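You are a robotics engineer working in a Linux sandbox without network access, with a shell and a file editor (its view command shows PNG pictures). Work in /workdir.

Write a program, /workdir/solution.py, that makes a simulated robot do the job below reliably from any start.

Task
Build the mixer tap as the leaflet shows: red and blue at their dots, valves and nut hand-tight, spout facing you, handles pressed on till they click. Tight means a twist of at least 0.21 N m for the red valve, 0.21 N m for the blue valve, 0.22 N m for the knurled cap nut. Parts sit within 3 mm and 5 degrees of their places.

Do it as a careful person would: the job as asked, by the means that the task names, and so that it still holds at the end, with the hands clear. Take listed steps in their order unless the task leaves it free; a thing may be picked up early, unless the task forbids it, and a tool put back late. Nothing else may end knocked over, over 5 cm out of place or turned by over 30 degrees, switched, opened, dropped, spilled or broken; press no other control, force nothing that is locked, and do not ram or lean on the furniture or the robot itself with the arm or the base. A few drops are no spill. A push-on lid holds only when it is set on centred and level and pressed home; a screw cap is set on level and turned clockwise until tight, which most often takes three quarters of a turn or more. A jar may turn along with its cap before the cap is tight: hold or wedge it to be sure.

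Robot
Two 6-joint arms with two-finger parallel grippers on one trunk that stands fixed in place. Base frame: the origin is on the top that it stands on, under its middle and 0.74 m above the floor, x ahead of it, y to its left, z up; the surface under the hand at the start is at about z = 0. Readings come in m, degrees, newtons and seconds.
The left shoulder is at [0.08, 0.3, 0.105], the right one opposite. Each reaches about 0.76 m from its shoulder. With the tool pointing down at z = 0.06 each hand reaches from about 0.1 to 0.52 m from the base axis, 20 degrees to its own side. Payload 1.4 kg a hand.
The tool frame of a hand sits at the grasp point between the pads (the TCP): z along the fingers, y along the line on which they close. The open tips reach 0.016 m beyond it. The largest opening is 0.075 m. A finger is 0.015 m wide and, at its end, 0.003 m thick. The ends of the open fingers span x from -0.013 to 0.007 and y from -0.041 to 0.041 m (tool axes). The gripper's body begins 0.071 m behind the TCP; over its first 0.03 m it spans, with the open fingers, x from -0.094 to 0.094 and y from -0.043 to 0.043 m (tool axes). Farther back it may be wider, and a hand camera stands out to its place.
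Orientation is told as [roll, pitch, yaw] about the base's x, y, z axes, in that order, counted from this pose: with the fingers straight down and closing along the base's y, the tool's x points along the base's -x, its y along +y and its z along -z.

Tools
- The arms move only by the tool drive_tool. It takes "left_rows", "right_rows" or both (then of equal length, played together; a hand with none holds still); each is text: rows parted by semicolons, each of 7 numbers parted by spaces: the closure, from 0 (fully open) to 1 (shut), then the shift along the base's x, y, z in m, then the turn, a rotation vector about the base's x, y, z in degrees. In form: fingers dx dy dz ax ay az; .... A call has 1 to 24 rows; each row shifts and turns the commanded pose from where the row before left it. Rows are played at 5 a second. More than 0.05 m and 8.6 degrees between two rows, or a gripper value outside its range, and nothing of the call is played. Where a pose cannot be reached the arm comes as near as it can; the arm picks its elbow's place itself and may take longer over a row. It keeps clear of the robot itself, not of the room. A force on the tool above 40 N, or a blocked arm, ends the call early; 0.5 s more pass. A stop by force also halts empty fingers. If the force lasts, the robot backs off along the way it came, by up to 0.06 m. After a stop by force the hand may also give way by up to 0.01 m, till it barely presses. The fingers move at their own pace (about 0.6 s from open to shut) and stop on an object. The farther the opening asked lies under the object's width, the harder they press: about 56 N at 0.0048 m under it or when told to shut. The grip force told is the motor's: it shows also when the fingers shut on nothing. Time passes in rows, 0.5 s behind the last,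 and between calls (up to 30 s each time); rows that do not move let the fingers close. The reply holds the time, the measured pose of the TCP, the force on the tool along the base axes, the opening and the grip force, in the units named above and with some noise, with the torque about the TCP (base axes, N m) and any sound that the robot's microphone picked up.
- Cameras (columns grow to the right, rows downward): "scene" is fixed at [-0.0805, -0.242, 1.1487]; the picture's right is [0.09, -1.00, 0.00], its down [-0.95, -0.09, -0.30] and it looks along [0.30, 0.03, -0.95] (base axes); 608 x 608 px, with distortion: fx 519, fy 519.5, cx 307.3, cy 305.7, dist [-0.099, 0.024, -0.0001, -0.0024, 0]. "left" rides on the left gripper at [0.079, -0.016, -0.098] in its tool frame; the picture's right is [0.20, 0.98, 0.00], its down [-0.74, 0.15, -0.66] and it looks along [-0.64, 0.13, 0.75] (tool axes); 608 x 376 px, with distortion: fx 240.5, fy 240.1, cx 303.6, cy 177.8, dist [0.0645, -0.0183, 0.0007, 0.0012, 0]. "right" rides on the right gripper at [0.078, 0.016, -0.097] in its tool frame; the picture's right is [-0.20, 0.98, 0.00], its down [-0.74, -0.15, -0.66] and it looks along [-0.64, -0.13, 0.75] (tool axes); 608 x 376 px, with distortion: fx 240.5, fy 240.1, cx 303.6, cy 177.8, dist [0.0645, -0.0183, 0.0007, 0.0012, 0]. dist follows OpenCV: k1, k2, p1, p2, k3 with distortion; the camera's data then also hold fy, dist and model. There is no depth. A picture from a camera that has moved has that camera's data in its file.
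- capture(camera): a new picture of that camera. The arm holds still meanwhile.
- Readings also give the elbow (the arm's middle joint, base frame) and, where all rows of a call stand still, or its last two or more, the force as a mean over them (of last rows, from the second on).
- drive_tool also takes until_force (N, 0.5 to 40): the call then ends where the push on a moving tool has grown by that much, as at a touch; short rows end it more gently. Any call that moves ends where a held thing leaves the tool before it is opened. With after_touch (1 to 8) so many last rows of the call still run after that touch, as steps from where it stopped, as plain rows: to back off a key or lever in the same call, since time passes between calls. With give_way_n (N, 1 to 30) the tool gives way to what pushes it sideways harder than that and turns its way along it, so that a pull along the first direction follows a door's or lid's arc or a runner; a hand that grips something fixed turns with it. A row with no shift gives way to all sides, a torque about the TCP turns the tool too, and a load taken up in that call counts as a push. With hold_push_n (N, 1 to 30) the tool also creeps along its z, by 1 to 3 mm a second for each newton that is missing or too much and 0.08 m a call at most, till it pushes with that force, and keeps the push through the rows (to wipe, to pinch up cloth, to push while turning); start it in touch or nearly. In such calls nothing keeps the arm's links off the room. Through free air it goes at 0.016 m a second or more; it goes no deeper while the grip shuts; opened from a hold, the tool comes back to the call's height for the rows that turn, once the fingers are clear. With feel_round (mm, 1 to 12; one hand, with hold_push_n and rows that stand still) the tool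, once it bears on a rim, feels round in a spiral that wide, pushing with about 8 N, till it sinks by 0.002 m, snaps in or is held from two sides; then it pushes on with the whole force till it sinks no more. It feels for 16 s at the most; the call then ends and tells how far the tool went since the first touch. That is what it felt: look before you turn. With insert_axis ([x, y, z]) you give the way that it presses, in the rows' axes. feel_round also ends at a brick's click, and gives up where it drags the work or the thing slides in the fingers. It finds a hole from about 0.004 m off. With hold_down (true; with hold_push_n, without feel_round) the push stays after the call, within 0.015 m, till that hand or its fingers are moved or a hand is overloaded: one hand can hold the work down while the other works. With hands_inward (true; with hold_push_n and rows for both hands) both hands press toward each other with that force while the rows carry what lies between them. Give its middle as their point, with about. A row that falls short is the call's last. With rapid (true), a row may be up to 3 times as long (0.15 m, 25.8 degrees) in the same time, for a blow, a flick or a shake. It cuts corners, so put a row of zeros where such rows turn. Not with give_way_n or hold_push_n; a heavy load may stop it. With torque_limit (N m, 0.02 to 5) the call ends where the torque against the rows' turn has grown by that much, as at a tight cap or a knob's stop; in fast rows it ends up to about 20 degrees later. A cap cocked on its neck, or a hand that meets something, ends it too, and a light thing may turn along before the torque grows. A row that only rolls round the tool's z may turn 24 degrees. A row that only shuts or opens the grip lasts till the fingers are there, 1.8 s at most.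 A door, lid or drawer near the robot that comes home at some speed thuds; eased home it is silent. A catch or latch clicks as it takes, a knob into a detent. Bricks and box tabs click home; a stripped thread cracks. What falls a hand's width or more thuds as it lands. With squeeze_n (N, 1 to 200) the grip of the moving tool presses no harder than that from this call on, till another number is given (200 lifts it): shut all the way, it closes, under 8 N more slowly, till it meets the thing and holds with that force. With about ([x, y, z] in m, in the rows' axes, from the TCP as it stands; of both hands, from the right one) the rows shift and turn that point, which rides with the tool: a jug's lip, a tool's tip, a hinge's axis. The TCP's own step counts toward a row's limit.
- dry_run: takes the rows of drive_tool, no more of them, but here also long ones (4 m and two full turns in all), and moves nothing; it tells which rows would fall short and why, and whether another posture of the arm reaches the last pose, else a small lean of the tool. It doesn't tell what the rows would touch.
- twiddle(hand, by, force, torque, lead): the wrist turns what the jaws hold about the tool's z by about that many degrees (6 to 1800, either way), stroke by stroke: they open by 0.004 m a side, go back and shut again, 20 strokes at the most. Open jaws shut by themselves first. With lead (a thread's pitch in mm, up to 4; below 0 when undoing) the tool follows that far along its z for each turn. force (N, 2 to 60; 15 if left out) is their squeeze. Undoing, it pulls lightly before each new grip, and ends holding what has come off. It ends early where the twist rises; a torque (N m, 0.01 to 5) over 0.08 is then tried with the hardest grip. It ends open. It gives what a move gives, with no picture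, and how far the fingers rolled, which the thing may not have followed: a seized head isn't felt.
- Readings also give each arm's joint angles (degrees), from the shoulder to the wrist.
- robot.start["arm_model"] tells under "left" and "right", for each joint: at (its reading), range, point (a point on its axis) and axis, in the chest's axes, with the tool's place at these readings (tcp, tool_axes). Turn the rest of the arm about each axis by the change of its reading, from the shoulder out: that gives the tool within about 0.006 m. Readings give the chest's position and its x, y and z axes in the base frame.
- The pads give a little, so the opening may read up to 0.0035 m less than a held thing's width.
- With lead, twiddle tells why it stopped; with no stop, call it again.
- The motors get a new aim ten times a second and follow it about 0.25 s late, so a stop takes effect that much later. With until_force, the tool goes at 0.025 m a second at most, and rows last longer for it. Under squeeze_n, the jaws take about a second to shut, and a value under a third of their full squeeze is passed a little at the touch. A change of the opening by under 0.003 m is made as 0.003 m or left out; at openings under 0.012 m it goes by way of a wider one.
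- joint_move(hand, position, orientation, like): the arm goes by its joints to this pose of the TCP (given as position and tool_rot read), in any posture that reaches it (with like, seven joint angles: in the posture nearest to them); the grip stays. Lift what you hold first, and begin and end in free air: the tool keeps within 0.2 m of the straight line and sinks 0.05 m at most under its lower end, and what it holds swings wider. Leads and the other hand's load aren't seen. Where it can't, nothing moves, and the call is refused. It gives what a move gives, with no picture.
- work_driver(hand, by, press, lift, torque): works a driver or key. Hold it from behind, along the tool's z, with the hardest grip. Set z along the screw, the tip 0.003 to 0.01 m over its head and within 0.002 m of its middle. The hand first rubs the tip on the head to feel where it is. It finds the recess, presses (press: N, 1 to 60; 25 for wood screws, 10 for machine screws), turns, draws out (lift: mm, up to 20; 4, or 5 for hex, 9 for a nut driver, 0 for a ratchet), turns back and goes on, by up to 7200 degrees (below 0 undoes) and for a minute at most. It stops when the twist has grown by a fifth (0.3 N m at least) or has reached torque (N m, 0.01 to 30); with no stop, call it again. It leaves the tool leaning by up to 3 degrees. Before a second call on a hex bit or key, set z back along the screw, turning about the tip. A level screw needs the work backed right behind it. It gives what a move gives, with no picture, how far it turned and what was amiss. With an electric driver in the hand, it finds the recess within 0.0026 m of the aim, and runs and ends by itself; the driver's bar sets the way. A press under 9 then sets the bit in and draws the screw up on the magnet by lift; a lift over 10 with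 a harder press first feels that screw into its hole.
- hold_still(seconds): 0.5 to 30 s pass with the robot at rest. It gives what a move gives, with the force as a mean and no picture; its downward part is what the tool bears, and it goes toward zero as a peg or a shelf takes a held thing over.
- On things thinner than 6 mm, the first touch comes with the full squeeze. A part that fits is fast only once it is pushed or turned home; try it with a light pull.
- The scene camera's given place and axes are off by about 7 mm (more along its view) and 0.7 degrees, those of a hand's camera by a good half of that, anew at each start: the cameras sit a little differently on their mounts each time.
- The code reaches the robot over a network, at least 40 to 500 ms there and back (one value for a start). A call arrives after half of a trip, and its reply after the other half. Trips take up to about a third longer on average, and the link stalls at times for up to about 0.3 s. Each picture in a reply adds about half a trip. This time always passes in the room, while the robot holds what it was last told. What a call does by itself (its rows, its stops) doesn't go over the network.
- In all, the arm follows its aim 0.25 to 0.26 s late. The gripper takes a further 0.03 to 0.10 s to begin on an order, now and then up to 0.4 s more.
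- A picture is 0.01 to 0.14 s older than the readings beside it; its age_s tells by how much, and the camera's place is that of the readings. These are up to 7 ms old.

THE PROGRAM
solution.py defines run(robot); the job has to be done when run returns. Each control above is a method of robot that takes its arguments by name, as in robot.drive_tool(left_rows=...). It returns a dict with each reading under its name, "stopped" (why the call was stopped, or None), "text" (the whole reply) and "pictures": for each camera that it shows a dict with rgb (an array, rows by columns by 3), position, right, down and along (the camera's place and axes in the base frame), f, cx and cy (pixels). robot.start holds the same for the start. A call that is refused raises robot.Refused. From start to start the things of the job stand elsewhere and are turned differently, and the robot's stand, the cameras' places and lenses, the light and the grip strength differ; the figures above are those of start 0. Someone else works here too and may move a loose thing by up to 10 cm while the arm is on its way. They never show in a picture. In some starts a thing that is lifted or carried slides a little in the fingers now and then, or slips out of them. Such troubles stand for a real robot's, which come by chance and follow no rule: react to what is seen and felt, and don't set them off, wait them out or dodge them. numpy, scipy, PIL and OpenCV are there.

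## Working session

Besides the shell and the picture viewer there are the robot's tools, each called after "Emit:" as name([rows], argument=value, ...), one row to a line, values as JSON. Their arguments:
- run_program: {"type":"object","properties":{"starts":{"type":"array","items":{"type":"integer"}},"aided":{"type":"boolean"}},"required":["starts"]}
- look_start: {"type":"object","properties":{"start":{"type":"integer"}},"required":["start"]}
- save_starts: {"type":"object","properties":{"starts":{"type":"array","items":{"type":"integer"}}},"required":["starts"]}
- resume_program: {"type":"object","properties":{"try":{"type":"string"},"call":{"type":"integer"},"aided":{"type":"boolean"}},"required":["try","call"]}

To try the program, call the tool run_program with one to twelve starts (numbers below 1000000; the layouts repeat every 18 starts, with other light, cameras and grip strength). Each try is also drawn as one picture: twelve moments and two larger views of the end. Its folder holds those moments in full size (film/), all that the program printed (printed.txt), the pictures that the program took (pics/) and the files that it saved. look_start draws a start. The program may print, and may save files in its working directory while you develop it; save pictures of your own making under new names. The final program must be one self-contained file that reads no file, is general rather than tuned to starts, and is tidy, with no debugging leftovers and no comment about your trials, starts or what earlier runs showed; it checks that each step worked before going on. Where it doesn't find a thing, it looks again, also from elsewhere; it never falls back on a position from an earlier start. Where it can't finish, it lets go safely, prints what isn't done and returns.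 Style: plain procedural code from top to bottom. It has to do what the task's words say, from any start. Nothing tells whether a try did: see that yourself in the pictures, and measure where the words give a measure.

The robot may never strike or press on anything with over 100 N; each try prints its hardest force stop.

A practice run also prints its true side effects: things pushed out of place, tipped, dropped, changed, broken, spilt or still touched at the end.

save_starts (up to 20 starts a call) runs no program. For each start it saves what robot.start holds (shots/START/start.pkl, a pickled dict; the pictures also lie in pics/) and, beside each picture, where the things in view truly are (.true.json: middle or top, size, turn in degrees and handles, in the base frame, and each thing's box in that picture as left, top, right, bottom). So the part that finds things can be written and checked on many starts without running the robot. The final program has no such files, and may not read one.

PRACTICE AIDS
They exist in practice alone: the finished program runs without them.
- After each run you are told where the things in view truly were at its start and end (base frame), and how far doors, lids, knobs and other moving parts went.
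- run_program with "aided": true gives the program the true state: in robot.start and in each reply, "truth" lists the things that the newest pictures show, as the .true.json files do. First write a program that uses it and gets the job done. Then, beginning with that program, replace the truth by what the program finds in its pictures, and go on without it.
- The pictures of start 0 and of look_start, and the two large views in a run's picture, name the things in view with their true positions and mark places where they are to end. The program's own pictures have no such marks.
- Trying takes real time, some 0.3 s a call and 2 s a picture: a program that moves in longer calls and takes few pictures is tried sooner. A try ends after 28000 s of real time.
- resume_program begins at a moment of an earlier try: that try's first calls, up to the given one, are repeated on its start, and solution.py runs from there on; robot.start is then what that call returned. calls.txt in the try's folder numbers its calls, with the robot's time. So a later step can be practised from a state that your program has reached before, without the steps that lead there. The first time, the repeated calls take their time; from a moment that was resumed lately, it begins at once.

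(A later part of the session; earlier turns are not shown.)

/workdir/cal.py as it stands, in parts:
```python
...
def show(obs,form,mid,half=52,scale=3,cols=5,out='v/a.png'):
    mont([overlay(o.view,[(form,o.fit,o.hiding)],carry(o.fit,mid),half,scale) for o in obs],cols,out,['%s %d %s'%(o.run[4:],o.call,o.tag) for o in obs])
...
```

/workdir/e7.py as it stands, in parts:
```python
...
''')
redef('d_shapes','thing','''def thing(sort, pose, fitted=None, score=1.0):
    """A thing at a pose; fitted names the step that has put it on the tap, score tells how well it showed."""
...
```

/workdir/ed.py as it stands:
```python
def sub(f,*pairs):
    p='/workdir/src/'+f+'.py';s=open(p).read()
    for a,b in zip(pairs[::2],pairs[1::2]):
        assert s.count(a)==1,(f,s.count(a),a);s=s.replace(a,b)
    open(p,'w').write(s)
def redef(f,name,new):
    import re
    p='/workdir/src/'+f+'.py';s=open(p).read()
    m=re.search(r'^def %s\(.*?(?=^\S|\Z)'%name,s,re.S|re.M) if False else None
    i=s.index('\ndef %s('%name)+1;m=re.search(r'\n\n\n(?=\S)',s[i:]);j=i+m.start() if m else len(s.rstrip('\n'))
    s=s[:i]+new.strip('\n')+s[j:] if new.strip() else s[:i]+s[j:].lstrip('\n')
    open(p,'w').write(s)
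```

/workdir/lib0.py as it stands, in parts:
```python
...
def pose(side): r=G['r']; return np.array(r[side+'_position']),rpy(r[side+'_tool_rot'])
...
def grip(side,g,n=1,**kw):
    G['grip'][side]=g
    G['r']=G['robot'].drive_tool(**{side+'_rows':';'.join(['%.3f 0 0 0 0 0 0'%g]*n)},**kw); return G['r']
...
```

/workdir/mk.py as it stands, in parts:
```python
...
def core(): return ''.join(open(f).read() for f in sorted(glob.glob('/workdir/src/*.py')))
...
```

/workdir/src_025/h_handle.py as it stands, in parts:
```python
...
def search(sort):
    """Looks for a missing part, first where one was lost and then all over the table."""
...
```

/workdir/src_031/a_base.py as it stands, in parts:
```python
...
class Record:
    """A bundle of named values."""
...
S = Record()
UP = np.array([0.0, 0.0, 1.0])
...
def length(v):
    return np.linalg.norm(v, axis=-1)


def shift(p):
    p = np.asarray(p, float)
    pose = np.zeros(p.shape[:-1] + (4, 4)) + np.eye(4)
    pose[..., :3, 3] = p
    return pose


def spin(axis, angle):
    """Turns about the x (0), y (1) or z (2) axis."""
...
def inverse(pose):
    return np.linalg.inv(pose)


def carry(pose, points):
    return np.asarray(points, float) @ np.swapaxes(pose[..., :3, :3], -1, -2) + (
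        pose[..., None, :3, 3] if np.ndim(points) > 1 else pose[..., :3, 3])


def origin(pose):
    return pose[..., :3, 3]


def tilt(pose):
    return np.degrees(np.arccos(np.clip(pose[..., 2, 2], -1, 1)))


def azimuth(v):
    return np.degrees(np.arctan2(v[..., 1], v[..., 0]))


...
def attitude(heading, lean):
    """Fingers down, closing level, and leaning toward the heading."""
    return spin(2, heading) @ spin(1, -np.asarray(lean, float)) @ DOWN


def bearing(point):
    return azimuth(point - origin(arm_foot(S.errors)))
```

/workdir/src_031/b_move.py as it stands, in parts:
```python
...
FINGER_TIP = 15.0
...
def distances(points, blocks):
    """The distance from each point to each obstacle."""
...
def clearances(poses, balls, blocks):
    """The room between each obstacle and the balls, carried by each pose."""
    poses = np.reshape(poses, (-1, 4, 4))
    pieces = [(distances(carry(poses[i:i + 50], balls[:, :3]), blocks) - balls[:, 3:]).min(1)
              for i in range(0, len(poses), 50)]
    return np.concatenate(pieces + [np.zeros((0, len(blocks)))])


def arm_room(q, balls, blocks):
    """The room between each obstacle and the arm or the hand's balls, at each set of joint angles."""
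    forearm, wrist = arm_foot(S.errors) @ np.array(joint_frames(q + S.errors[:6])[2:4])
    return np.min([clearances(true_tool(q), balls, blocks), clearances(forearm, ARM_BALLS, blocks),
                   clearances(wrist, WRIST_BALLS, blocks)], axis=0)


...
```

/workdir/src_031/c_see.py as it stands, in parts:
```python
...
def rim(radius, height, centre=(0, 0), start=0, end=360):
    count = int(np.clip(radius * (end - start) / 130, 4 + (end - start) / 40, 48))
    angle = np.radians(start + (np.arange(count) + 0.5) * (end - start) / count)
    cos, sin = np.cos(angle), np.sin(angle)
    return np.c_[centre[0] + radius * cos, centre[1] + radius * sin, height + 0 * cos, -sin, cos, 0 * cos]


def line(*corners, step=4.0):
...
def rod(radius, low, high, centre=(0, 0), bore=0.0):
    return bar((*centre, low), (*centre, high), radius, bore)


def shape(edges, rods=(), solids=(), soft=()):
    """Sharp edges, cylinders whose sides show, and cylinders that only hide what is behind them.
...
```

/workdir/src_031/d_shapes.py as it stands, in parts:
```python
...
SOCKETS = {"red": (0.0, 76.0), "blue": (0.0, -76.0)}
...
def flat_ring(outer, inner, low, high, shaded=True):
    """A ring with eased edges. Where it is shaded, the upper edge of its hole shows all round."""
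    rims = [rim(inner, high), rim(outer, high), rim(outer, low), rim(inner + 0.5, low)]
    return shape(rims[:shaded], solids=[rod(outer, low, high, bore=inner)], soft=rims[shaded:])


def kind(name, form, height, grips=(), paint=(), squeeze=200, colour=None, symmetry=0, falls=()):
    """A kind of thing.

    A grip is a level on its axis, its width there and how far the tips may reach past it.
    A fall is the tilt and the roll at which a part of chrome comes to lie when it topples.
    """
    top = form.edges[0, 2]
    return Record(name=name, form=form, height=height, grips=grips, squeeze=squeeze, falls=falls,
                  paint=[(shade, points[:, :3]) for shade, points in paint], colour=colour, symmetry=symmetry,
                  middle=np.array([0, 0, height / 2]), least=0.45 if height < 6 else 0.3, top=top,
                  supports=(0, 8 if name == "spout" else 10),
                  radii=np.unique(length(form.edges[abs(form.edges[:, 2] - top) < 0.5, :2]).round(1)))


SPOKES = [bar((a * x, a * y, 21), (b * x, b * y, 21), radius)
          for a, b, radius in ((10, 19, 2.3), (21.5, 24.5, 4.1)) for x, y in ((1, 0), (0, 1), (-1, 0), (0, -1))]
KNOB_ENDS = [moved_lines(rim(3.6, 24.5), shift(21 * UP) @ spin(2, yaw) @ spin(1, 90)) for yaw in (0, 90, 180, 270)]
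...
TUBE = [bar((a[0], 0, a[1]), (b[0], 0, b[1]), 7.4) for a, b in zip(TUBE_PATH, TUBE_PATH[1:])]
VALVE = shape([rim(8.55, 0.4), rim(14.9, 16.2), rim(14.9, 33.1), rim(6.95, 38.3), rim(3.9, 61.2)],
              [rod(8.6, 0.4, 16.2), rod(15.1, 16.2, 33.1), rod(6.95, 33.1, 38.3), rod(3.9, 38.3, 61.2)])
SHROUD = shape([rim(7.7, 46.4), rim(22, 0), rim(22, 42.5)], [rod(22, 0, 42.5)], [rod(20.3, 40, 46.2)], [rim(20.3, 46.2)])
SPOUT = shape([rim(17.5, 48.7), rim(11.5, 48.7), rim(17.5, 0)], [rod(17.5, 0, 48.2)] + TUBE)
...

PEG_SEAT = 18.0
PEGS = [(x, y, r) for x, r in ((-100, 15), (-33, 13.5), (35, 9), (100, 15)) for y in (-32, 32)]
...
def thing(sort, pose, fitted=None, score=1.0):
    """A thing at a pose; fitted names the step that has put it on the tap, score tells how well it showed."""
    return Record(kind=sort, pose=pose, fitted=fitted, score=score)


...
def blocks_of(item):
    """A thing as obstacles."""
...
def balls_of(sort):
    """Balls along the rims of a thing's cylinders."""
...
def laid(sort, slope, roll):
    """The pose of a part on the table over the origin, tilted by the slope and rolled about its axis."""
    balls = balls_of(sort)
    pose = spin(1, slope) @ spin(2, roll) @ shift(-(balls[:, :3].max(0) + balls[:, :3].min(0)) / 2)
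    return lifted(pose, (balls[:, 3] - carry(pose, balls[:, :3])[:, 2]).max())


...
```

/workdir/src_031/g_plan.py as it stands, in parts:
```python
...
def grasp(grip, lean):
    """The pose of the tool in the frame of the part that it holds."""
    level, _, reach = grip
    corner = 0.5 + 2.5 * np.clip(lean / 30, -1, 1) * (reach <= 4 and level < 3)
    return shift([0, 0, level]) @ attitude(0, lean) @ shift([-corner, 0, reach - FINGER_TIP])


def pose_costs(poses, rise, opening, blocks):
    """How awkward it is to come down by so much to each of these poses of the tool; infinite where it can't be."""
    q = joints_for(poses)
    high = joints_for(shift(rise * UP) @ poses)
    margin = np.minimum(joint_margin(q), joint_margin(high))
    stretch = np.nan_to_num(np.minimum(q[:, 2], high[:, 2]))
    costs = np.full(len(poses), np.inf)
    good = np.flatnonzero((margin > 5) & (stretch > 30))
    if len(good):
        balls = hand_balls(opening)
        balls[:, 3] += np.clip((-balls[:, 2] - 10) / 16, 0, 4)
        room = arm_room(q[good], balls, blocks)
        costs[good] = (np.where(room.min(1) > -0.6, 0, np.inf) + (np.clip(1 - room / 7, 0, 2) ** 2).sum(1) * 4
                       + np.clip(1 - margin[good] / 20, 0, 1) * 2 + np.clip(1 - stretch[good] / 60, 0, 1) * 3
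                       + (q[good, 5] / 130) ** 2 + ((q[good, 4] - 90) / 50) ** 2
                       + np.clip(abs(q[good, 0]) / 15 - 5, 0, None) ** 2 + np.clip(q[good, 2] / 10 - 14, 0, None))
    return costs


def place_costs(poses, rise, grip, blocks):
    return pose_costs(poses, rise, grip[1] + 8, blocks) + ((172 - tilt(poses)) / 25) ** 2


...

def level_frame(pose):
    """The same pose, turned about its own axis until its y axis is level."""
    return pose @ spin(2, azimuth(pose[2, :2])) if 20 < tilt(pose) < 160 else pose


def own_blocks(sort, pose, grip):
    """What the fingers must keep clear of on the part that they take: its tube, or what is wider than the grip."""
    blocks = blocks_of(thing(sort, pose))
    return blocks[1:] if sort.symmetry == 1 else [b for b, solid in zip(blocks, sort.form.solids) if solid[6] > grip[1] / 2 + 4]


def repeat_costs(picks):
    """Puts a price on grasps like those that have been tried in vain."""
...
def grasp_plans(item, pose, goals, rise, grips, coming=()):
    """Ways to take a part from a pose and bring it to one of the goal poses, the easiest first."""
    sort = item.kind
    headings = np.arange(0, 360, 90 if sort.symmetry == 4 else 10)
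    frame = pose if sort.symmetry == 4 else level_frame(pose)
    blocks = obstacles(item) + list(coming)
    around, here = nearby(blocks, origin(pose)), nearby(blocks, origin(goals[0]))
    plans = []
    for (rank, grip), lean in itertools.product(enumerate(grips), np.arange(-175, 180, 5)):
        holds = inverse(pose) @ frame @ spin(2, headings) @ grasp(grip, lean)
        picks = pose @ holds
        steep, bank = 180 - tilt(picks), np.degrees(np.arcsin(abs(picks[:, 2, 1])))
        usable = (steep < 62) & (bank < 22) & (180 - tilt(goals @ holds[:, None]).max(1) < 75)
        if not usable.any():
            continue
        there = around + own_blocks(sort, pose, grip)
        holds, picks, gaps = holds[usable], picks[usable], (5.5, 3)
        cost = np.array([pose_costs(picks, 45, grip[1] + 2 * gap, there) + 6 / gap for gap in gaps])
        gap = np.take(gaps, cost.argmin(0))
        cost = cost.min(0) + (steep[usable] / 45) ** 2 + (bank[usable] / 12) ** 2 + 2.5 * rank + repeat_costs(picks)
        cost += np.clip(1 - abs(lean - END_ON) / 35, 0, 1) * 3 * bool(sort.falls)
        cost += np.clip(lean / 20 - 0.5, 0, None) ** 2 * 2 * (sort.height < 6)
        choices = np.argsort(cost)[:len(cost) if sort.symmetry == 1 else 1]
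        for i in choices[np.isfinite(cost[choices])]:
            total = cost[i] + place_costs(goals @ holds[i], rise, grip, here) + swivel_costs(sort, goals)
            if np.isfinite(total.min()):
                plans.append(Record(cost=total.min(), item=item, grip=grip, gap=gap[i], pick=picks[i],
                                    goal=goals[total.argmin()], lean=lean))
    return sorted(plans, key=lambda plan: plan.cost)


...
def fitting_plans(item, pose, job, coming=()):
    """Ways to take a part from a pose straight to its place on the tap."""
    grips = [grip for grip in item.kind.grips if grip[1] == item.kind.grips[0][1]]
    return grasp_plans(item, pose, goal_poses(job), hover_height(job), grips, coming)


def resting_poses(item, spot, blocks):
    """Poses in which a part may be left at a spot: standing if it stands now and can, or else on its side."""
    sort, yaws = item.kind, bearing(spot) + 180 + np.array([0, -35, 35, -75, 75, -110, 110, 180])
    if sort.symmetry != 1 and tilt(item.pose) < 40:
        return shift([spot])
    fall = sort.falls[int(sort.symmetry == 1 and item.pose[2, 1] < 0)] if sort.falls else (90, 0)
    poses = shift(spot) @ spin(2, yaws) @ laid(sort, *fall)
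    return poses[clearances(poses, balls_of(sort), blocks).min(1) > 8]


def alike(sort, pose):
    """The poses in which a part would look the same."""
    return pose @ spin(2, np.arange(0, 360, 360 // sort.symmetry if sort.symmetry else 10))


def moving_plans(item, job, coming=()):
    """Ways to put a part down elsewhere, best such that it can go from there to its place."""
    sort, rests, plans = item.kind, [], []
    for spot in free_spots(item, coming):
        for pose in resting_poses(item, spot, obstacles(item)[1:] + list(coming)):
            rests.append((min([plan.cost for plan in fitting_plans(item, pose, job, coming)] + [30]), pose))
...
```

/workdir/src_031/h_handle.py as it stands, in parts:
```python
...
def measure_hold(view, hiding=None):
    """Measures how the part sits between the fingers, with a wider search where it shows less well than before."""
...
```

View /workdir/v/a.png

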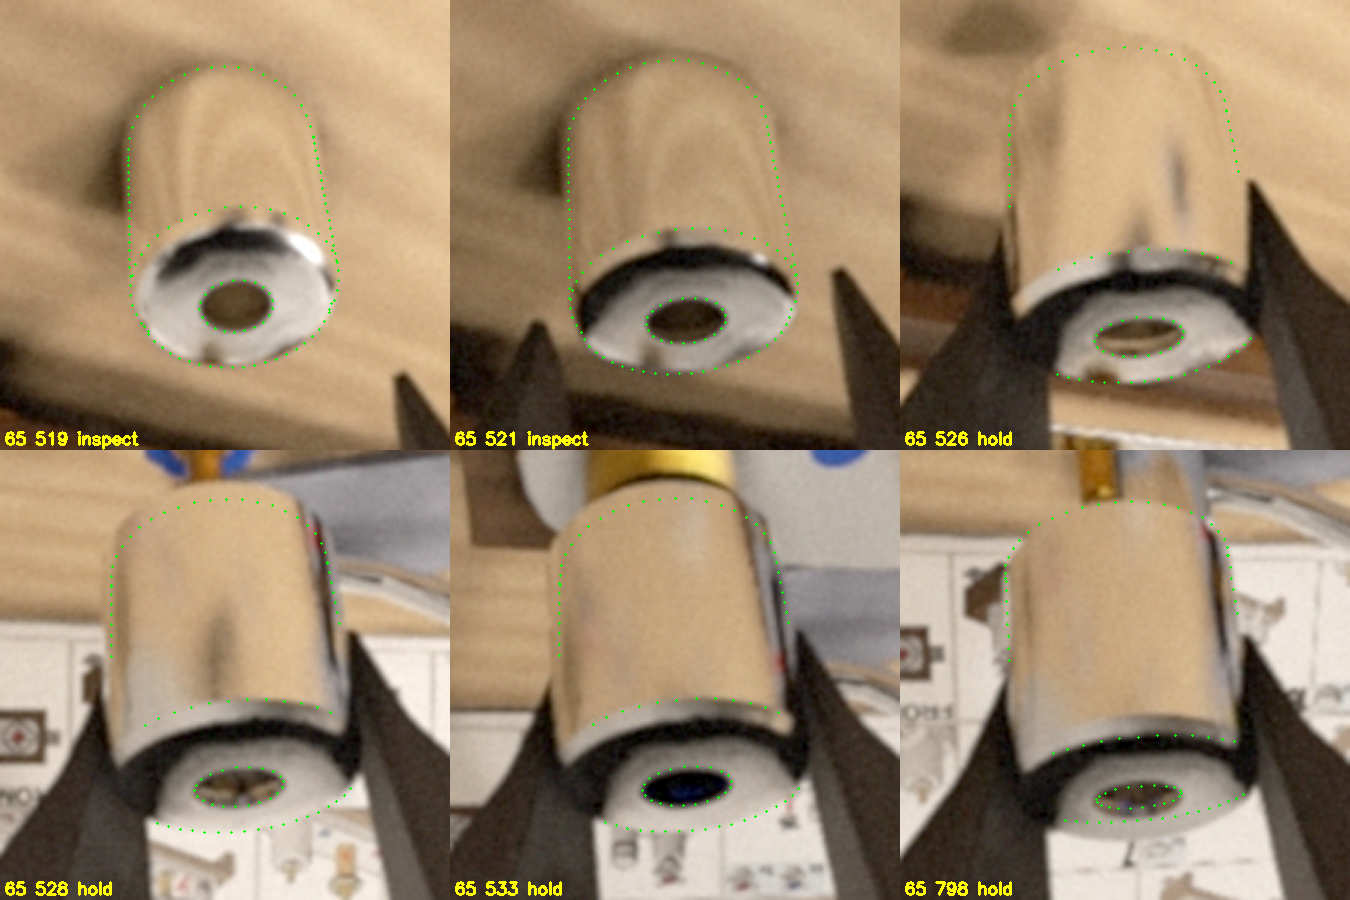

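```bash
cd /workdir; cat hb.py; ls runs | tr '\n' ' '; du -sh runs; df -h /workdir | tail -1
```

```text
# replays looks before and after each grip against the truth
exec(open('/workdir/off.py').read())
exec(os.environ.get('X',''))
def episodes(run,names):
    C=calls(run);K=pickle.load(open(f'runs/{run}/kept.pkl','rb'));taps={k['call']:k['items'][0][1] for k in K if k['tag']=='tap'};E=[];last=None
    for k in K:
        if k['tag'] not in ('inspect','hold'): continue
        if k['tag']=='inspect' and (last!='inspect' or len(E[-1])==2): E.append([])
        last=k['tag'];k['tap']=taps.get(k['call'])
        if E: E[-1].append(k)
    return C,[e for e in E if len(e)>2 and (not names or e[0]['items'][0][0].endswith(names))]
def replay(run,names):
    global LOG,look,set_opening,keep,check_hold
    LOG=io.StringIO();keep=lambda *a:0;check_hold=lambda:0;S.tried=[];C,E=episodes(run,names);out=[]
    for e in E:
        sort=KINDS[e[0]['items'][0][0]];item=None
        for j,k in enumerate(e):
            v=kept_view(run,k,C);S.robot=Record(truth=k['truth'],count=k['call']);look=lambda:v;ok='';hid=None
            me=min((i for i in S.things if i.kind is sort),key=lambda i:length(origin(i.pose)-origin(k['items'][0][1])))
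            if item is None: item=me;item.pose=grounded(sort,item.pose);S.held=None
            else: S.things=[item if i is me else i for i in S.things]
            item.fitted=False
            try:
                if j<2: inspect(item,j==0);P=item.pose
                else:
                    if j==2:
                        g=max(n for n,c in C.items() if n<k['call'] and 'squeeze_n' in c['kw']);take_reading(C[g-1]['reply']);set_opening=lambda *a,**kw:take_reading(C[g]['reply'])
                        shut_on(item,min(sort.grips,key=lambda r:abs(r[1]-C[g]['reply']['right_opening']*1e3)));v=kept_view(run,k,C);S.things=[item if i.kind is sort and np.allclose(i.pose,me.pose) else i for i in S.things]
                    hid=None if k['tap'] is None else moved_solids(assembly(item).solids,k['tap']);measure_hold(v,hid);P=v.tool@S.hold
            except Failed: ok='FAILED';P=item.pose if j<2 or not S.held else v.tool@S.hold
            T=np.eye(4) if k['tap'] is None else k['tap'];est,t=truth_near(sort,inverse(T)@P)
            if t: out.append(dict(run=run,call=k['call'],j=j,name=sort.name,e=est-t[1],tilt=tilt(inverse(T)@P),true=t[3],depth=(est-t[1])@unit(est-origin(inverse(T)@v.eye)),tap=k['tap'] is not None,ok=ok,line=LOG.getvalue().split('\n')[-2].split(sort.name)[-1],im=overlay(v,[(sort.form,P,hid)],carry(P,sort.middle),50 if sort.height<6 else 75,3.2 if sort.height<6 else 2.1)))
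            if ok and j<3: break
    return out
if __name__=='__main__':
    import multiprocessing as mp,re
    runs=sorted(r.split('/')[-1] for p in sys.argv[1].split(',') for r in glob.glob('runs/%s*'%p));names=tuple(sys.argv[2].split(',')) if len(sys.argv)>2 and sys.argv[2] else None
    lim=float(sys.argv[3]) if len(sys.argv)>3 else 2.2
    with mp.Pool(2) as p: R=sum(p.starmap(replay,[(r,names) for r in runs]),[])
    for n in dict.fromkeys(r['name'] if 'ring' in r['name'] else r['name'].split()[-1] for r in R):
        for lab,sel in (('look2',lambda r:r['j']==1),('attap',lambda r:r['tap'])):
            Q=[r for r in R if r['name'].endswith(n) and sel(r)]
            if Q:
                x=np.array([[length(r['e'][:2]),r['e'][2],r['depth'],r['tilt']-r['true']] for r in Q])
                print('%-10s %s n %d xy med %.1f p90 %.1f max %.1f | z %.1f sd %.1f | depth %.1f sd %.1f | tilt sd %.1f | failed %d'%(n,lab,len(x),*np.percentile(x[:,0],[50,90,100]),np.median(x[:,1]),x[:,1].std(),np.median(x[:,2]),x[:,2].std(),x[:,3].std(),sum(bool(r['ok']) for r in Q)))
    bad=[r for r in R if r['ok'] or (r['tap'] and (length(r['e'][:2])>lim or abs(r['tilt']-r['true'])>5))];seen={};show=[]
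    for r in bad:
        k=(r['run'],r['name']);seen[k]=seen.get(k,0)+1
        if seen[k]<=2: show.append(r)
    for r in show[:15]: print(r['run'][-2:],r['call'],r['j'],r['name'],r['e'].round(1),'%.0f/%d'%(r['tilt'],r['true']),re.sub(' +',' ',r['line']),r['ok'])
    if show: mont([r['im'] for r in show[:15]],5,'v/a.png',['%s %d'%(r['run'][-2:],r['call']) for r in show[:15]])
002_start1 003_start16 004_start18 004_start19 005_start4 006_start4 008_start0 008_start1 008_start9 009_start1 010_start2 010_start3 010_start4 010_start5 010_start6 010_start7 010_start8 010_start9 011_start4 012_start4 013_start4 014_start4 015_start4 016_start4 017_start4 018_start4 019_start10 019_start11 019_start12 019_start13 019_start14 019_start15 019_start16 019_start17 019_start5 019_start7 019_start8 020_start7 021_start7 022_start7 023_start7 024_start4 025_start18 025_start20 025_start21 025_start22 025_start23 025_start24 025_start26 025_start27 025_start28 025_start29 025_start30 025_start31 027_start19 027_start25 027_start32 027_start33 027_start34 027_start35 027_start38 027_start39 028_start3 029_start39 030_start40 030_start41 030_start42 030_start44 030_start45 030_start46 030_start47 030_start48 030_start49 030_start54 031_start56 031_start57 031_start58 031_start59 031_start60 031_start61 031_start62 031_start63 031_start64 031_start65 LAY 4.0G	runs
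/dev/vda        252G  5.7G   76G   7% /
```

```bash
cd /workdir; export OMP_NUM_THREADS=1 OPENBLAS_NUM_THREADS=1; time python hb.py 027,030,031 shroud,nut,handle,spout 2.8 | cut -c1-190
```

```text
handle     look2 n 50 xy med 1.3 p90 2.0 max 3.5 | z -0.2 sd 0.8 | depth 0.3 sd 1.2 | tilt sd 0.1 | failed 0
handle     attap n 133 xy med 1.2 p90 2.6 max 3.5 | z -1.1 sd 0.9 | depth 1.4 sd 1.4 | tilt sd 1.7 | failed 0
spout      look2 n 32 xy med 1.9 p90 3.1 max 4.4 | z 2.4 sd 6.1 | depth -2.3 sd 5.3 | tilt sd 1.2 | failed 1
spout      attap n 75 xy med 1.7 p90 3.4 max 8.0 | z 0.0 sd 1.4 | depth 0.4 sd 2.2 | tilt sd 1.0 | failed 0
shroud     look2 n 76 xy med 3.1 p90 5.0 max 11.2 | z -0.9 sd 6.3 | depth 2.9 sd 5.5 | tilt sd 55.2 | failed 2
shroud     attap n 257 xy med 1.1 p90 6.2 max 10.6 | z -0.2 sd 1.8 | depth -0.1 sd 3.2 | tilt sd 42.9 | failed 0
nut        look2 n 32 xy med 1.9 p90 2.7 max 3.2 | z -0.2 sd 6.7 | depth 1.2 sd 5.6 | tilt sd 0.1 | failed 1
nut        attap n 74 xy med 1.0 p90 1.8 max 2.1 | z 0.5 sd 0.8 | depth 0.5 sd 0.9 | tilt sd 1.1 | failed 0
19 1035 3 spout [-2.1  3.3 -0.7] 2/3  0.59 0.7 0 [ 2.44 -2.7 0.3 0.08 0.19 0.48] 35.1 bank -1.17 
19 1057 5 spout [ 6.8 -4.2  1.5] 0/1  0.47 0.57 0 [-4.57 1.31 0.5 -0.33 0.27 -0.27] 34.8 bank -1.18 
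25 576 3 spout [ 0.2  3.5 -1.4] 0/3  0.66 0.84 0 [ 0.21 0.24 -0.65 -0.03 -0.13 0.07] 35.1 bank 1.46 
25 579 4 spout [ 0.8  3.4 -1.4] 0/2  0.68 0.82 0 [ 0.23 0.03 0.2 0.08 0.02 -0.13] 35.1 bank 1.43 
25 852 4 red handle [ 2.9 -0.4 -1.9] 1/0  0.57 0.83 0 [-0.05 -0.47 0.45 -0.01 0. 0.22] 48.9 bank 0.09 
25 870 6 red handle [ 3.  -0.3 -1.7] 0/1  0.56 0.82 0 [-0.3 0.19 -0.02 0.03 0.02 0.28] 48.9 bank -0.42 
32 472 1 shroud [  3.4  -0.9 -40.3] 0/0  0.18 0.18 0.34 0.93 [-0.02 0.01 -0.04 4.25 -2.57 0.25] FAILED
34 368 3 shroud [ 0.1 -0.7  0.4] 1/9  0.6 0.71 0 [-0.11 -0.81 0.29 -0.18 0.03 -1.26] 42.0 bank -0.58 
34 882 3 spout [ 0.1  5.2 -0.5] 1/3  0.67 0.79 0 [0.74 0.21 0.08 0.08 0.03 1.05] 35.4 bank 0.82 
34 885 4 spout [-0.1  2.8 -0.4] 1/2  0.67 0.85 0 [-1.54 0.48 -0.78 -0.06 -0.23 0.23] 35.4 bank 0.59 
35 662 5 spout [-3.1 -0.   1.4] 2/2  0.52 0.76 0 [-0.17 0.23 -0.2 0.1 0.19 -0.84] 34.5 bank 0.24 
35 922 3 red handle [ 1.4  0.1 -0.9] 8/1  0.38 0.71 0 [-1.15 -0.84 -0.09 0.03 0.01 0.37] 49.1 bank -0.7 
35 924 4 red handle [ 0.4 -0.7  0.2] 10/2  0.36 0.7 0 [-4.92 0.28 -2.75 -0.13 -0.55 -0.65] 49.1 bank -0.25 
38 658 1 nut [ -0.9  -2.1 -38.2] 0/0  0.02 0.07 0.14 1.0 [-0. -0. -0. -0.22 0.07 -0.12] FAILED
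39 582 4 spout [-3.   0.9  1.8] 2/2  0.57 0.71 0 [-0.18 -0.12 0.32 0.1 0.55 -0.63] 35.3 bank -0.82 
real	1m13.860s
user	2m13.028s
sys	0m3.444s
```

```bash
cd /workdir; export OMP_NUM_THREADS=1 OPENBLAS_NUM_THREADS=1; python - <<'EOF'
s=open('hb.py').read()
s=s.replace("measure_hold(v,hid);P","S.hold_edges=np.inf if WIDE(j) else S.hold_edges;measure_hold(v,hid);P").replace("exec(os.environ.get('X',''))","WIDE=lambda j:False\nexec(os.environ.get('X',''))")
s=s.replace("Q=[r for r in R if r['name'].endswith(n) and sel(r)]","Q=[r for r in R if r['name'].endswith(n) and sel(r) and abs(r['tilt']-r['true'])<90 and length(r['e'])<25]")
s=s.replace("('attap',lambda r:r['tap'])","('first',lambda r:r['j']==3),('attap',lambda r:r['tap'])")
s=s.replace("for r in show[:15]: print","for r in show[:int(os.environ.get('SHOW',15))]: print")
open('hb.py','w').write(s)
EOF
cat > xv.py <<'EOF'
import inspect as _i,re as _re
def patch(name,*pairs):
    src=mk.core();m=_re.search(r'^def %s\(.*?(?=^\S)'%name,src,_re.S|_re.M)[0]
    for a,b in zip(pairs[::2],pairs[1::2]):
        assert a in m,a;m=m.replace(a,b)
    exec(m,globals())
EOF
export SHOW=0
echo base; python hb.py 027,030,031 shroud
echo z0.4; X="exec(open('xv.py').read());patch('inspect','across, across, 1.2]','across, across, 0.3]')" python hb.py 027,030,031 shroud
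echo wide; X="exec(open('xv.py').read());WIDE=lambda j:j==3;patch('fit_hold','(-reach / 2, 0, reach / 2)','np.arange(-reach,reach+.1,1.5)','3, 0.4, 1.5]','3, 0.4, 3]')" python hb.py 027,030,031 shroud
```

```text
base
shroud     look2 n 66 xy med 3.0 p90 4.7 max 11.2 | z -0.9 sd 1.5 | depth 2.9 sd 2.1 | tilt sd 2.5 | failed 0
shroud     first n 57 xy med 0.9 p90 5.4 max 10.7 | z 0.0 sd 1.6 | depth -0.3 sd 3.1 | tilt sd 2.9 | failed 0
shroud     attap n 240 xy med 1.0 p90 5.5 max 10.6 | z -0.2 sd 1.7 | depth -0.2 sd 3.0 | tilt sd 3.8 | failed 0
z0.4
shroud     look2 n 66 xy med 2.4 p90 3.8 max 12.8 | z -0.2 sd 1.2 | depth 1.4 sd 2.5 | tilt sd 2.5 | failed 0
shroud     first n 57 xy med 0.8 p90 2.7 max 10.8 | z 0.3 sd 1.5 | depth -0.5 sd 2.6 | tilt sd 2.8 | failed 0
shroud     attap n 240 xy med 0.8 p90 2.5 max 8.0 | z -0.1 sd 1.6 | depth -0.4 sd 2.5 | tilt sd 3.6 | failed 0
wide
shroud     look2 n 66 xy med 3.0 p90 4.7 max 11.2 | z -0.9 sd 1.5 | depth 2.9 sd 2.1 | tilt sd 2.5 | failed 0
shroud     first n 57 xy med 0.7 p90 1.4 max 10.7 | z 0.3 sd 1.5 | depth -0.5 sd 2.4 | tilt sd 2.3 | failed 0
shroud     attap n 240 xy med 0.9 p90 3.1 max 8.3 | z 0.0 sd 1.5 | depth -0.5 sd 2.5 | tilt sd 3.3 | failed 0
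```

```bash
cd /workdir; export OMP_NUM_THREADS=1 OPENBLAS_NUM_THREADS=1; sed -i "s/bad=\[r for r in R if r\['ok'\] or (r\['tap'\] and (/bad=[r for r in R if (r['tap'] and abs(r['tilt']-r['true'])<90 and (/" hb.py; X="exec(open('xv.py').read());WIDE=lambda j:j>=3;patch('inspect','across, across, 1.2]','across, across, 0.3]');patch('fit_hold','(-reach / 2, 0, reach / 2)','np.arange(-reach,reach+.1,1.5)','3, 0.4, 1.5]','3, 0.4, 3]')" python hb.py 027,030,031 shroud 2.8 | cut -c1-170
```

```text
shroud     look2 n 66 xy med 2.4 p90 3.8 max 12.8 | z -0.2 sd 1.2 | depth 1.4 sd 2.5 | tilt sd 2.5 | failed 0
shroud     first n 57 xy med 0.8 p90 1.5 max 10.8 | z 0.3 sd 1.5 | depth -0.6 sd 2.4 | tilt sd 1.7 | failed 0
shroud     attap n 240 xy med 0.9 p90 2.2 max 8.4 | z 0.0 sd 1.5 | depth -0.5 sd 2.5 | tilt sd 3.1 | failed 0
25 453 5 shroud [-4.5 -2.4 -0.7] 11/3  0.42 0.6 0.0 [-0. 11.75 -0. 2.26 -0.17 -2.33] 42.9 bank -0.4 
35 518 8 shroud [-7.6  1.2  2.5] 3/0  0.39 0.63 0.0 [-0.09 3.21 0.2 0.69 0.08 -6.29] 41.8 bank 0.22 
41 514 7 shroud [-3.2  0.1 -4. ] 8/2  0.45 0.69 0.0 [-0.05 8.24 0.39 3.78 -0.1 1.47] 42.0 bank -0.16 
42 442 5 shroud [-7.1 -2.1  1.8] 4/2  0.45 0.64 0.0 [ 0.42 4.31 -0.74 1.23 -0.22 -6.38] 42.7 bank -0.33 
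46 501 3 shroud [ 3.6 -2.2 -0.9] 1/4  0.55 0.65 0 [-0.01 -1.16 -0.25 -0.24 -0.07 -0.04] 42.2 bank 0.7 
54 513 11 shroud [-8.4 -0.9  2.3] 2/2  0.42 0.58 0.0 [ 0.18 2.91 -0.35 1.29 -0.01 -6.85] 41.6 bank 0.64 
58 536 3 shroud [ 6.7  2.4 -6.5] 7/15  0.51 0.66 0.0 [ 0.37 -7.63 -0.49 1.28 -0.36 -0.67] 43.0 bank -0.13 
58 540 4 shroud [ 6.3  2.2 -5.1] 2/15  0.44 0.6 0.0 [ 0.09 5.31 -0.11 -1.26 0.1 -0.78] 43.0 bank 0.02 
59 532 9 shroud [-4.4 -2.3 -3.2] 7/2  0.39 0.53 0.0 [ 0.24 7.77 -1.63 3.17 -0.23 -1.73] 42.6 bank 2.19 
61 741 5 shroud [ 3.  -2.4 -2.1] 3/5  0.58 0.7 0 [-0.04 -1.75 -0.52 0.61 0.16 0.12] 40.9 bank -0.03 
```

View /workdir/v/a.png

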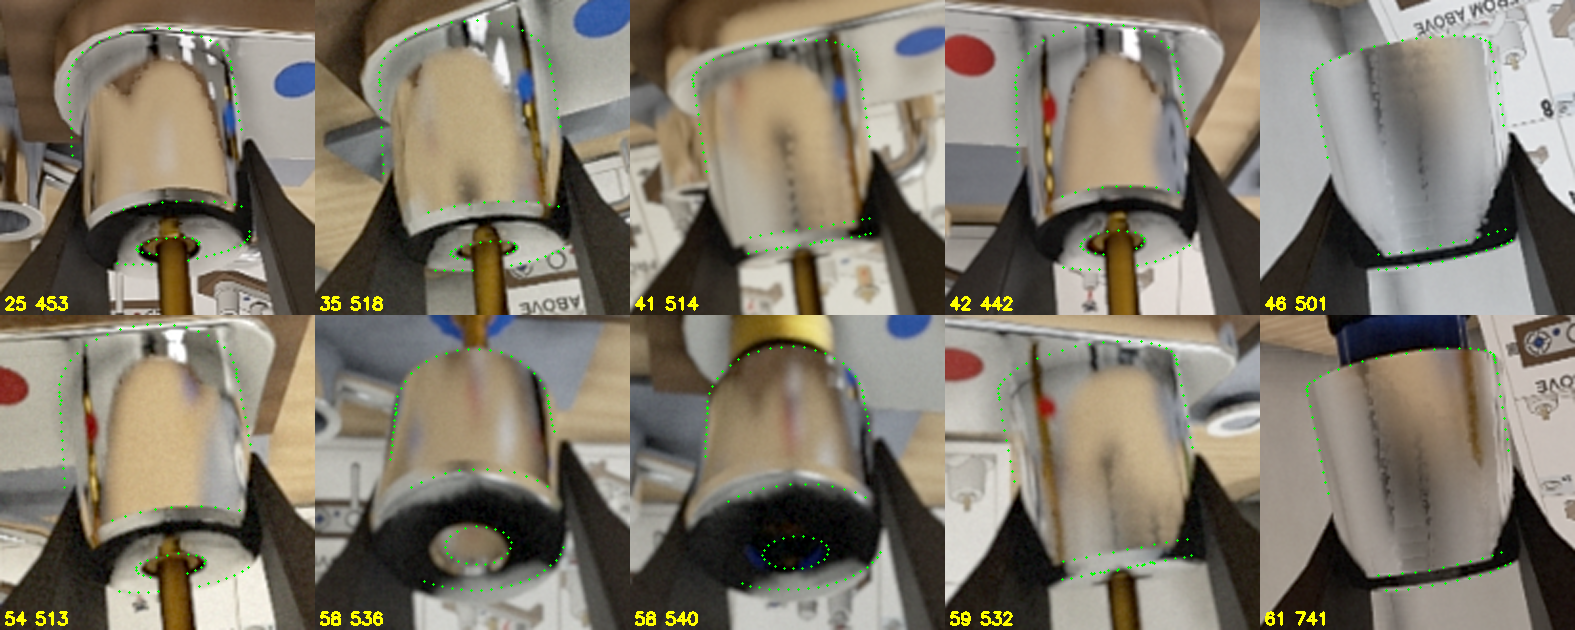

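```bash
cd /workdir; export OMP_NUM_THREADS=1 OPENBLAS_NUM_THREADS=1 SHOW=0; echo base; python hb.py 030,031 nut,handle,spout,valve,ring,washer | grep -v look2
echo wide;  X="exec(open('xv.py').read());WIDE=lambda j:j==3;patch('inspect','across, across, 1.2]','across, across, 0.3 if sort.falls and tilt(item.pose)<2 else 1.2]');patch('fit_hold','(-reach / 2, 0, reach / 2)','np.arange(-reach,reach+.1,1.5)','3, 0.4, 1.5]','3, 0.4, 3 if reach>2 else 1.5]')" python hb.py 030,031 nut,handle,spout,valve,ring,washer | grep -v look2
```

```text
base
valve      first n 63 xy med 1.0 p90 2.4 max 3.2 | z 0.3 sd 1.1 | depth 0.2 sd 1.3 | tilt sd 1.4 | failed 0
valve      attap n 137 xy med 0.9 p90 2.2 max 2.7 | z 0.6 sd 1.5 | depth -0.2 sd 1.7 | tilt sd 1.3 | failed 0
nut        first n 18 xy med 1.3 p90 1.8 max 1.9 | z 0.3 sd 0.9 | depth 0.6 sd 0.8 | tilt sd 0.8 | failed 0
nut        attap n 49 xy med 1.0 p90 1.8 max 2.1 | z 0.4 sd 0.9 | depth 0.5 sd 0.8 | tilt sd 1.1 | failed 0
washer     first n 37 xy med 0.7 p90 2.5 max 3.3 | z -0.5 sd 1.2 | depth 1.0 sd 1.5 | tilt sd 3.3 | failed 0
washer     attap n 126 xy med 0.8 p90 2.5 max 3.5 | z -0.6 sd 1.4 | depth 1.0 sd 1.6 | tilt sd 3.2 | failed 0
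small ring first n 35 xy med 1.2 p90 1.9 max 2.6 | z -0.6 sd 0.7 | depth 1.2 sd 1.1 | tilt sd 1.9 | failed 0
small ring attap n 110 xy med 1.3 p90 2.3 max 2.9 | z -0.6 sd 0.7 | depth 1.3 sd 1.1 | tilt sd 1.5 | failed 2
large ring first n 34 xy med 1.0 p90 1.5 max 1.7 | z -0.1 sd 0.5 | depth 0.8 sd 0.6 | tilt sd 0.5 | failed 0
large ring attap n 105 xy med 1.0 p90 1.6 max 2.1 | z -0.4 sd 0.5 | depth 1.0 sd 0.7 | tilt sd 4.6 | failed 0
spout      first n 18 xy med 1.8 p90 3.3 max 3.5 | z 0.5 sd 1.4 | depth 0.1 sd 2.1 | tilt sd 0.9 | failed 0
spout      attap n 51 xy med 1.6 p90 3.1 max 5.1 | z -0.4 sd 1.4 | depth 0.9 sd 2.0 | tilt sd 1.0 | failed 0
handle     first n 24 xy med 1.2 p90 2.1 max 2.6 | z -1.0 sd 0.8 | depth 1.2 sd 1.3 | tilt sd 0.8 | failed 0
handle     attap n 78 xy med 1.3 p90 2.6 max 3.4 | z -1.1 sd 0.9 | depth 1.3 sd 1.5 | tilt sd 1.0 | failed 0
wide
valve      first n 63 xy med 1.1 p90 2.5 max 3.2 | z 0.2 sd 1.2 | depth 0.3 sd 1.4 | tilt sd 1.6 | failed 0
valve      attap n 137 xy med 1.0 p90 2.1 max 2.8 | z 0.4 sd 1.5 | depth 0.3 sd 1.7 | tilt sd 1.5 | failed 0
nut        first n 18 xy med 1.3 p90 1.7 max 1.9 | z 0.5 sd 0.9 | depth 0.7 sd 0.9 | tilt sd 0.9 | failed 0
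nut        attap n 49 xy med 1.0 p90 1.8 max 2.1 | z 0.5 sd 0.9 | depth 0.4 sd 0.9 | tilt sd 1.1 | failed 0
washer     first n 37 xy med 0.7 p90 2.6 max 3.9 | z -0.5 sd 0.9 | depth 0.7 sd 1.4 | tilt sd 0.9 | failed 0
washer     attap n 126 xy med 0.8 p90 2.5 max 4.0 | z -0.6 sd 1.2 | depth 0.8 sd 1.5 | tilt sd 2.0 | failed 0
small ring first n 35 xy med 1.4 p90 2.2 max 2.9 | z -0.6 sd 0.8 | depth 1.4 sd 1.3 | tilt sd 2.0 | failed 0
small ring attap n 110 xy med 1.3 p90 2.3 max 2.9 | z -0.7 sd 0.7 | depth 1.5 sd 1.2 | tilt sd 1.9 | failed 2
large ring first n 34 xy med 1.1 p90 1.6 max 2.5 | z -0.1 sd 0.5 | depth 1.0 sd 0.8 | tilt sd 0.5 | failed 0
large ring attap n 105 xy med 1.1 p90 1.8 max 2.6 | z -0.4 sd 0.5 | depth 1.1 sd 0.8 | tilt sd 4.5 | failed 0
spout      first n 18 xy med 2.5 p90 3.6 max 3.9 | z -0.2 sd 1.5 | depth 0.9 sd 2.3 | tilt sd 1.2 | failed 0
spout      attap n 51 xy med 2.0 p90 3.4 max 5.1 | z -0.7 sd 1.4 | depth 1.7 sd 2.0 | tilt sd 1.1 | failed 0
handle     first n 24 xy med 1.4 p90 2.7 max 2.8 | z -1.3 sd 0.8 | depth 2.0 sd 1.3 | tilt sd 0.7 | failed 0
handle     attap n 78 xy med 1.6 p90 2.9 max 3.5 | z -1.4 sd 0.9 | depth 2.0 sd 1.4 | tilt sd 0.9 | failed 0
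```

```bash
cd /workdir; cat ed.py; cat > e8.py <<'EOF'
from ed import *
# ---- shapes and grips
sub('d_shapes','''def kind(name, form, height, grips=(), paint=(), squeeze=200, colour=None, symmetry=0, falls=()):
    """A kind of thing.

    A grip is a level on its axis, its width there and how far the tips may reach past it.
    A fall is the tilt and the roll at which a part of chrome comes to lie when it topples.
    """''','''def grip_at(level, width, reach, frame=np.eye(4), step=10):
    """A way to hold a part, at a level on its axis or in a frame that starts from there.

    The fingers shut along y, turned about z by steps, and their tips reach so far past the origin.
    """
    frame = shift(level * UP) @ frame
    return Record(frame=frame, point=origin(frame), width=width, reach=reach, step=step)


def kind(name, form, height, grips=(), paint=(), squeeze=200, colour=None, symmetry=0, falls=()):
    """A kind of thing.

    Its first grip is the one by which it is fitted.
    A fall is the tilt and the roll at which a part of chrome comes to lie when it topples.
    """''')
s=open('src/d_shapes.py').read();a=s.index('SHROUD = ');b=s.index('PEG_SEAT =')
s=s[:a]+'''SHROUD = shape([rim(7.7, 46.4), rim(22, 0), rim(18.6, 0), rim(22, 42.5)], [rod(22, 0, 42.5)],
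               [rod(20.3, 40, 46.2)], [rim(20.3, 46.2)])
SPOUT = shape([rim(17.5, 48.7), rim(11.5, 48.7), rim(17.5, 0), rim(11.5, 0)], [rod(17.5, 0, 48.2)] + TUBE)
NUT = shape([rim(15.8, 18.9), rim(17.5, 0), rim(5.5, 0)], [rod(17.5, 0, 14.7)], [rod(15.8, 14, 18.9), rod(6, 18, 22)])
HANDLE = shape([rim(8.5, 29.1), rim(10.3, 26.6), rim(10.5, 0.2)] + KNOB_ENDS, [rod(10.55, 0.2, 16)] + SPOKES,
               [rod(9, 15, 25), rod(10.3, 24, 26.6), rod(8.5, 24, 29.1)])
VALVE_GRIPS = [grip_at(26, 30, 5), grip_at(8, 17, 5), grip_at(50, 7.5, 4)]
SPOUT_GRIPS = [grip_at(34, 35.5, 12), grip_at(39, 35.5, 7)] + [
    grip_at(z, 15.5, 5, shift([x, 0, 0]) @ spin(1, slope), 20) for x, z, slope in ((52, 37, 52), (72, 52.7, 52))]
HANDLE_GRIPS = [grip_at(21, 50, 6, step=90)] + [
    grip_at(21, 39.5, 5, spin(2, yaw) @ shift([15, 0, 0]), 180) for yaw in (45, 135, 225, 315)]
SHROUD_GRIPS = [grip_at(30, 44, 9), grip_at(14, 44, 9), grip_at(23, 46.4, -6, spin(0, 90), 180)]
NUT_GRIPS = [grip_at(10, 35, 5.5), grip_at(10, 21, -3, spin(0, 90), 180)]
KINDS = {k.name: k for k in [
    *[kind(colour + " valve", VALVE, 62, VALVE_GRIPS,
           [(colour, rim(10, 25)), ("brass", line((0, 0, 46), (0, 0, 60), step=2))], colour=colour)
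      for colour in SOCKETS],
    kind("large ring", flat_ring(19, 11.5, 0.25, 3.75), 4, [grip_at(2, 37.5, 4), grip_at(2, 37.5, 0)],
         [("white", rim(15, 4))], 12),
    kind("small ring", flat_ring(11.05, 4.55, 0.25, 3.75), 4, [grip_at(2, 21.5, 5.5), grip_at(2, 21.5, 0)],
         [("white", rim(8, 4))], 12),
    kind("washer", flat_ring(16.8, 12.25, 0.45, 4.55, False), 5, [grip_at(2.5, 34, 3.5), grip_at(2.5, 34, 0)],
         [("black", rim(14, 5))], 5),
    kind("spout", SPOUT, 48.7, SPOUT_GRIPS, [("plain", rim(14.5, 48.7))], symmetry=1,
         falls=[(slope, roll) for slope in (90, 55, 25) for roll in (84, -84)]),
    *[kind(colour + " handle", HANDLE, 28, HANDLE_GRIPS, [(colour, rim(5, 29))], colour=colour, symmetry=4,
           falls=[(63, 45), (180, 0)]) for colour in SOCKETS],
    kind("shroud", SHROUD, 46.4, SHROUD_GRIPS, [("plain", rim(14, 46))], falls=[(90, 0), (180, 0)]),
    kind("nut", NUT, 22, NUT_GRIPS, [("plain", np.r_[rim(4, 21.5), rim(11, 20.5)])], falls=[(90, 0), (172, 0)])]}

'''+s[b:]
open('src/d_shapes.py','w').write(s)

# ---- planning
redef('g_plan','grasp','''def grasp(grip, lean, heading=0):
    """The pose of the tool in the frame of the part that it holds; a ring lies at the tips' lower corner."""
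    corner = 0.5 + 2.5 * np.clip(lean / 30, -1, 1) * (grip.reach <= 4 and grip.point[2] < 3)
    return grip.frame @ attitude(heading, lean) @ shift([-corner, 0, grip.reach - FINGER_TIP])
''')
sub('g_plan','''def pose_costs(poses, rise, opening, blocks):
    """How awkward it is to come down by so much to each of these poses of the tool; infinite where it can't be."""''',
'''def pose_costs(poses, rise, opening, blocks, slack=0):
    """How awkward it is to come down by so much to each of these poses of the tool; infinite where it can't be.

    With slack the fingers may come so much nearer to all obstacles but the first, the table.
    """''',
'''        room = arm_room(q[good], balls, blocks)
''','''        room = arm_room(q[good], balls, blocks)
        if slack:
            room[:, 1:] = np.minimum(room[:, 1:] + slack, arm_room(q[good], balls[balls[:, 2] < -50], blocks[1:]))
''',
'''def place_costs(poses, rise, grip, blocks):
    return pose_costs(poses, rise, grip[1] + 8, blocks)''','''def place_costs(poses, rise, width, blocks):
    return pose_costs(poses, rise, width + 8, blocks)''')
redef('g_plan','level_frame','''def headings_for(grip, pose):
    """The turns about a grip's z at which the fingers may shut; on a round part, one of them is level."""
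    frame = pose @ grip.frame
    return np.arange(0, 360, grip.step) + azimuth(frame[2, :2]) * (grip.step < 90 and 20 < tilt(frame) < 160)
''')
redef('g_plan','own_blocks','''def own_blocks(sort, pose, grip):
    """What the fingers must keep clear of on the part that they take: what is wider, or the rest of the spout."""
    blocks = blocks_of(thing(sort, pose))
    if sort.symmetry == 1:
        return [b for b, gap in zip(blocks, distances(carry(pose, grip.point), blocks)) if gap > 0]
    return [b for b, solid in zip(blocks, sort.form.solids) if grip.step < 90 and solid[6] > grip.width / 2 + 4]
''')
sub('g_plan','''    headings = np.arange(0, 360, 90 if sort.symmetry == 4 else 10)
    frame = pose if sort.symmetry == 4 else level_frame(pose)
''','',
'''        holds = inverse(pose) @ frame @ spin(2, headings) @ grasp(grip, lean)
''','''        holds = grasp(grip, lean, headings_for(grip, pose))
''',
'(bank < 22)','(bank < 22 + S.slack)',
'pose_costs(picks, 45, grip[1] + 2 * gap, there)','pose_costs(picks, 45, grip.width + 2 * gap, there, S.slack)',
'2.5 * rank +','2.5 * min(rank, 2) +',
'place_costs(goals @ holds[i], rise, grip, here)','place_costs(goals @ holds[i], rise, grip.width, here)',
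'if grip[1] == item.kind.grips[0][1]]','if grip.width == item.kind.grips[0].width]')
redef('g_plan','resting_poses','''def resting_poses(item, spot, blocks):
    """Poses in which a part may be left at a spot, each with the price of letting it topple from there.

    A valve that lies and the spout are not stood up, and nothing else that stands is laid down.
    """
    sort, slope = item.kind, tilt(item.pose)
    yaws = bearing(spot) + 180 + np.array([0, -35, 35, -75, 75, -110, 110, 180])
    if sort.symmetry != 1 and (slope < 40 or sort.height < 6):
        return [(0, shift(spot) @ spin(2, yaw)) for yaw in range(0, 90, 15 if sort.symmetry else 90)]
    if not sort.falls:
        falls = [(0, 90, 0)]
    elif sort.symmetry == 1:
        falls = [(0, *sort.falls[int(item.pose[2, 1] < 0)])]
    elif slope > 135:
        falls = [(0, *sort.falls[0]), (4, 105, sort.falls[0][1])]
    else:
        falls = [(0, 0, 45), (6, 20, 45), (3, *sort.falls[0])]
    rests = [(price, shift(spot) @ spin(2, yaw) @ laid(sort, *fall)) for price, *fall in falls for yaw in yaws]
    return [rest for rest in rests if clearances(rest[1], balls_of(sort), blocks).min() > 8]
''')
EOF
echo
```

```text
def sub(f,*pairs):
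    p='/workdir/src/'+f+'.py';s=open(p).read()
    for a,b in zip(pairs[::2],pairs[1::2]):
        assert s.count(a)==1,(f,s.count(a),a);s=s.replace(a,b)
    open(p,'w').write(s)
def redef(f,name,new):
    import re
    p='/workdir/src/'+f+'.py';s=open(p).read()
    m=re.search(r'^def %s\(.*?(?=^\S|\Z)'%name,s,re.S|re.M) if False else None
    i=s.index('\ndef %s('%name)+1;m=re.search(r'\n\n\n(?=\S)',s[i:]);j=i+m.start() if m else len(s.rstrip('\n'))
    s=s[:i]+new.strip('\n')+s[j:] if new.strip() else s[:i]+s[j:].lstrip('\n')
    open(p,'w').write(s)
```

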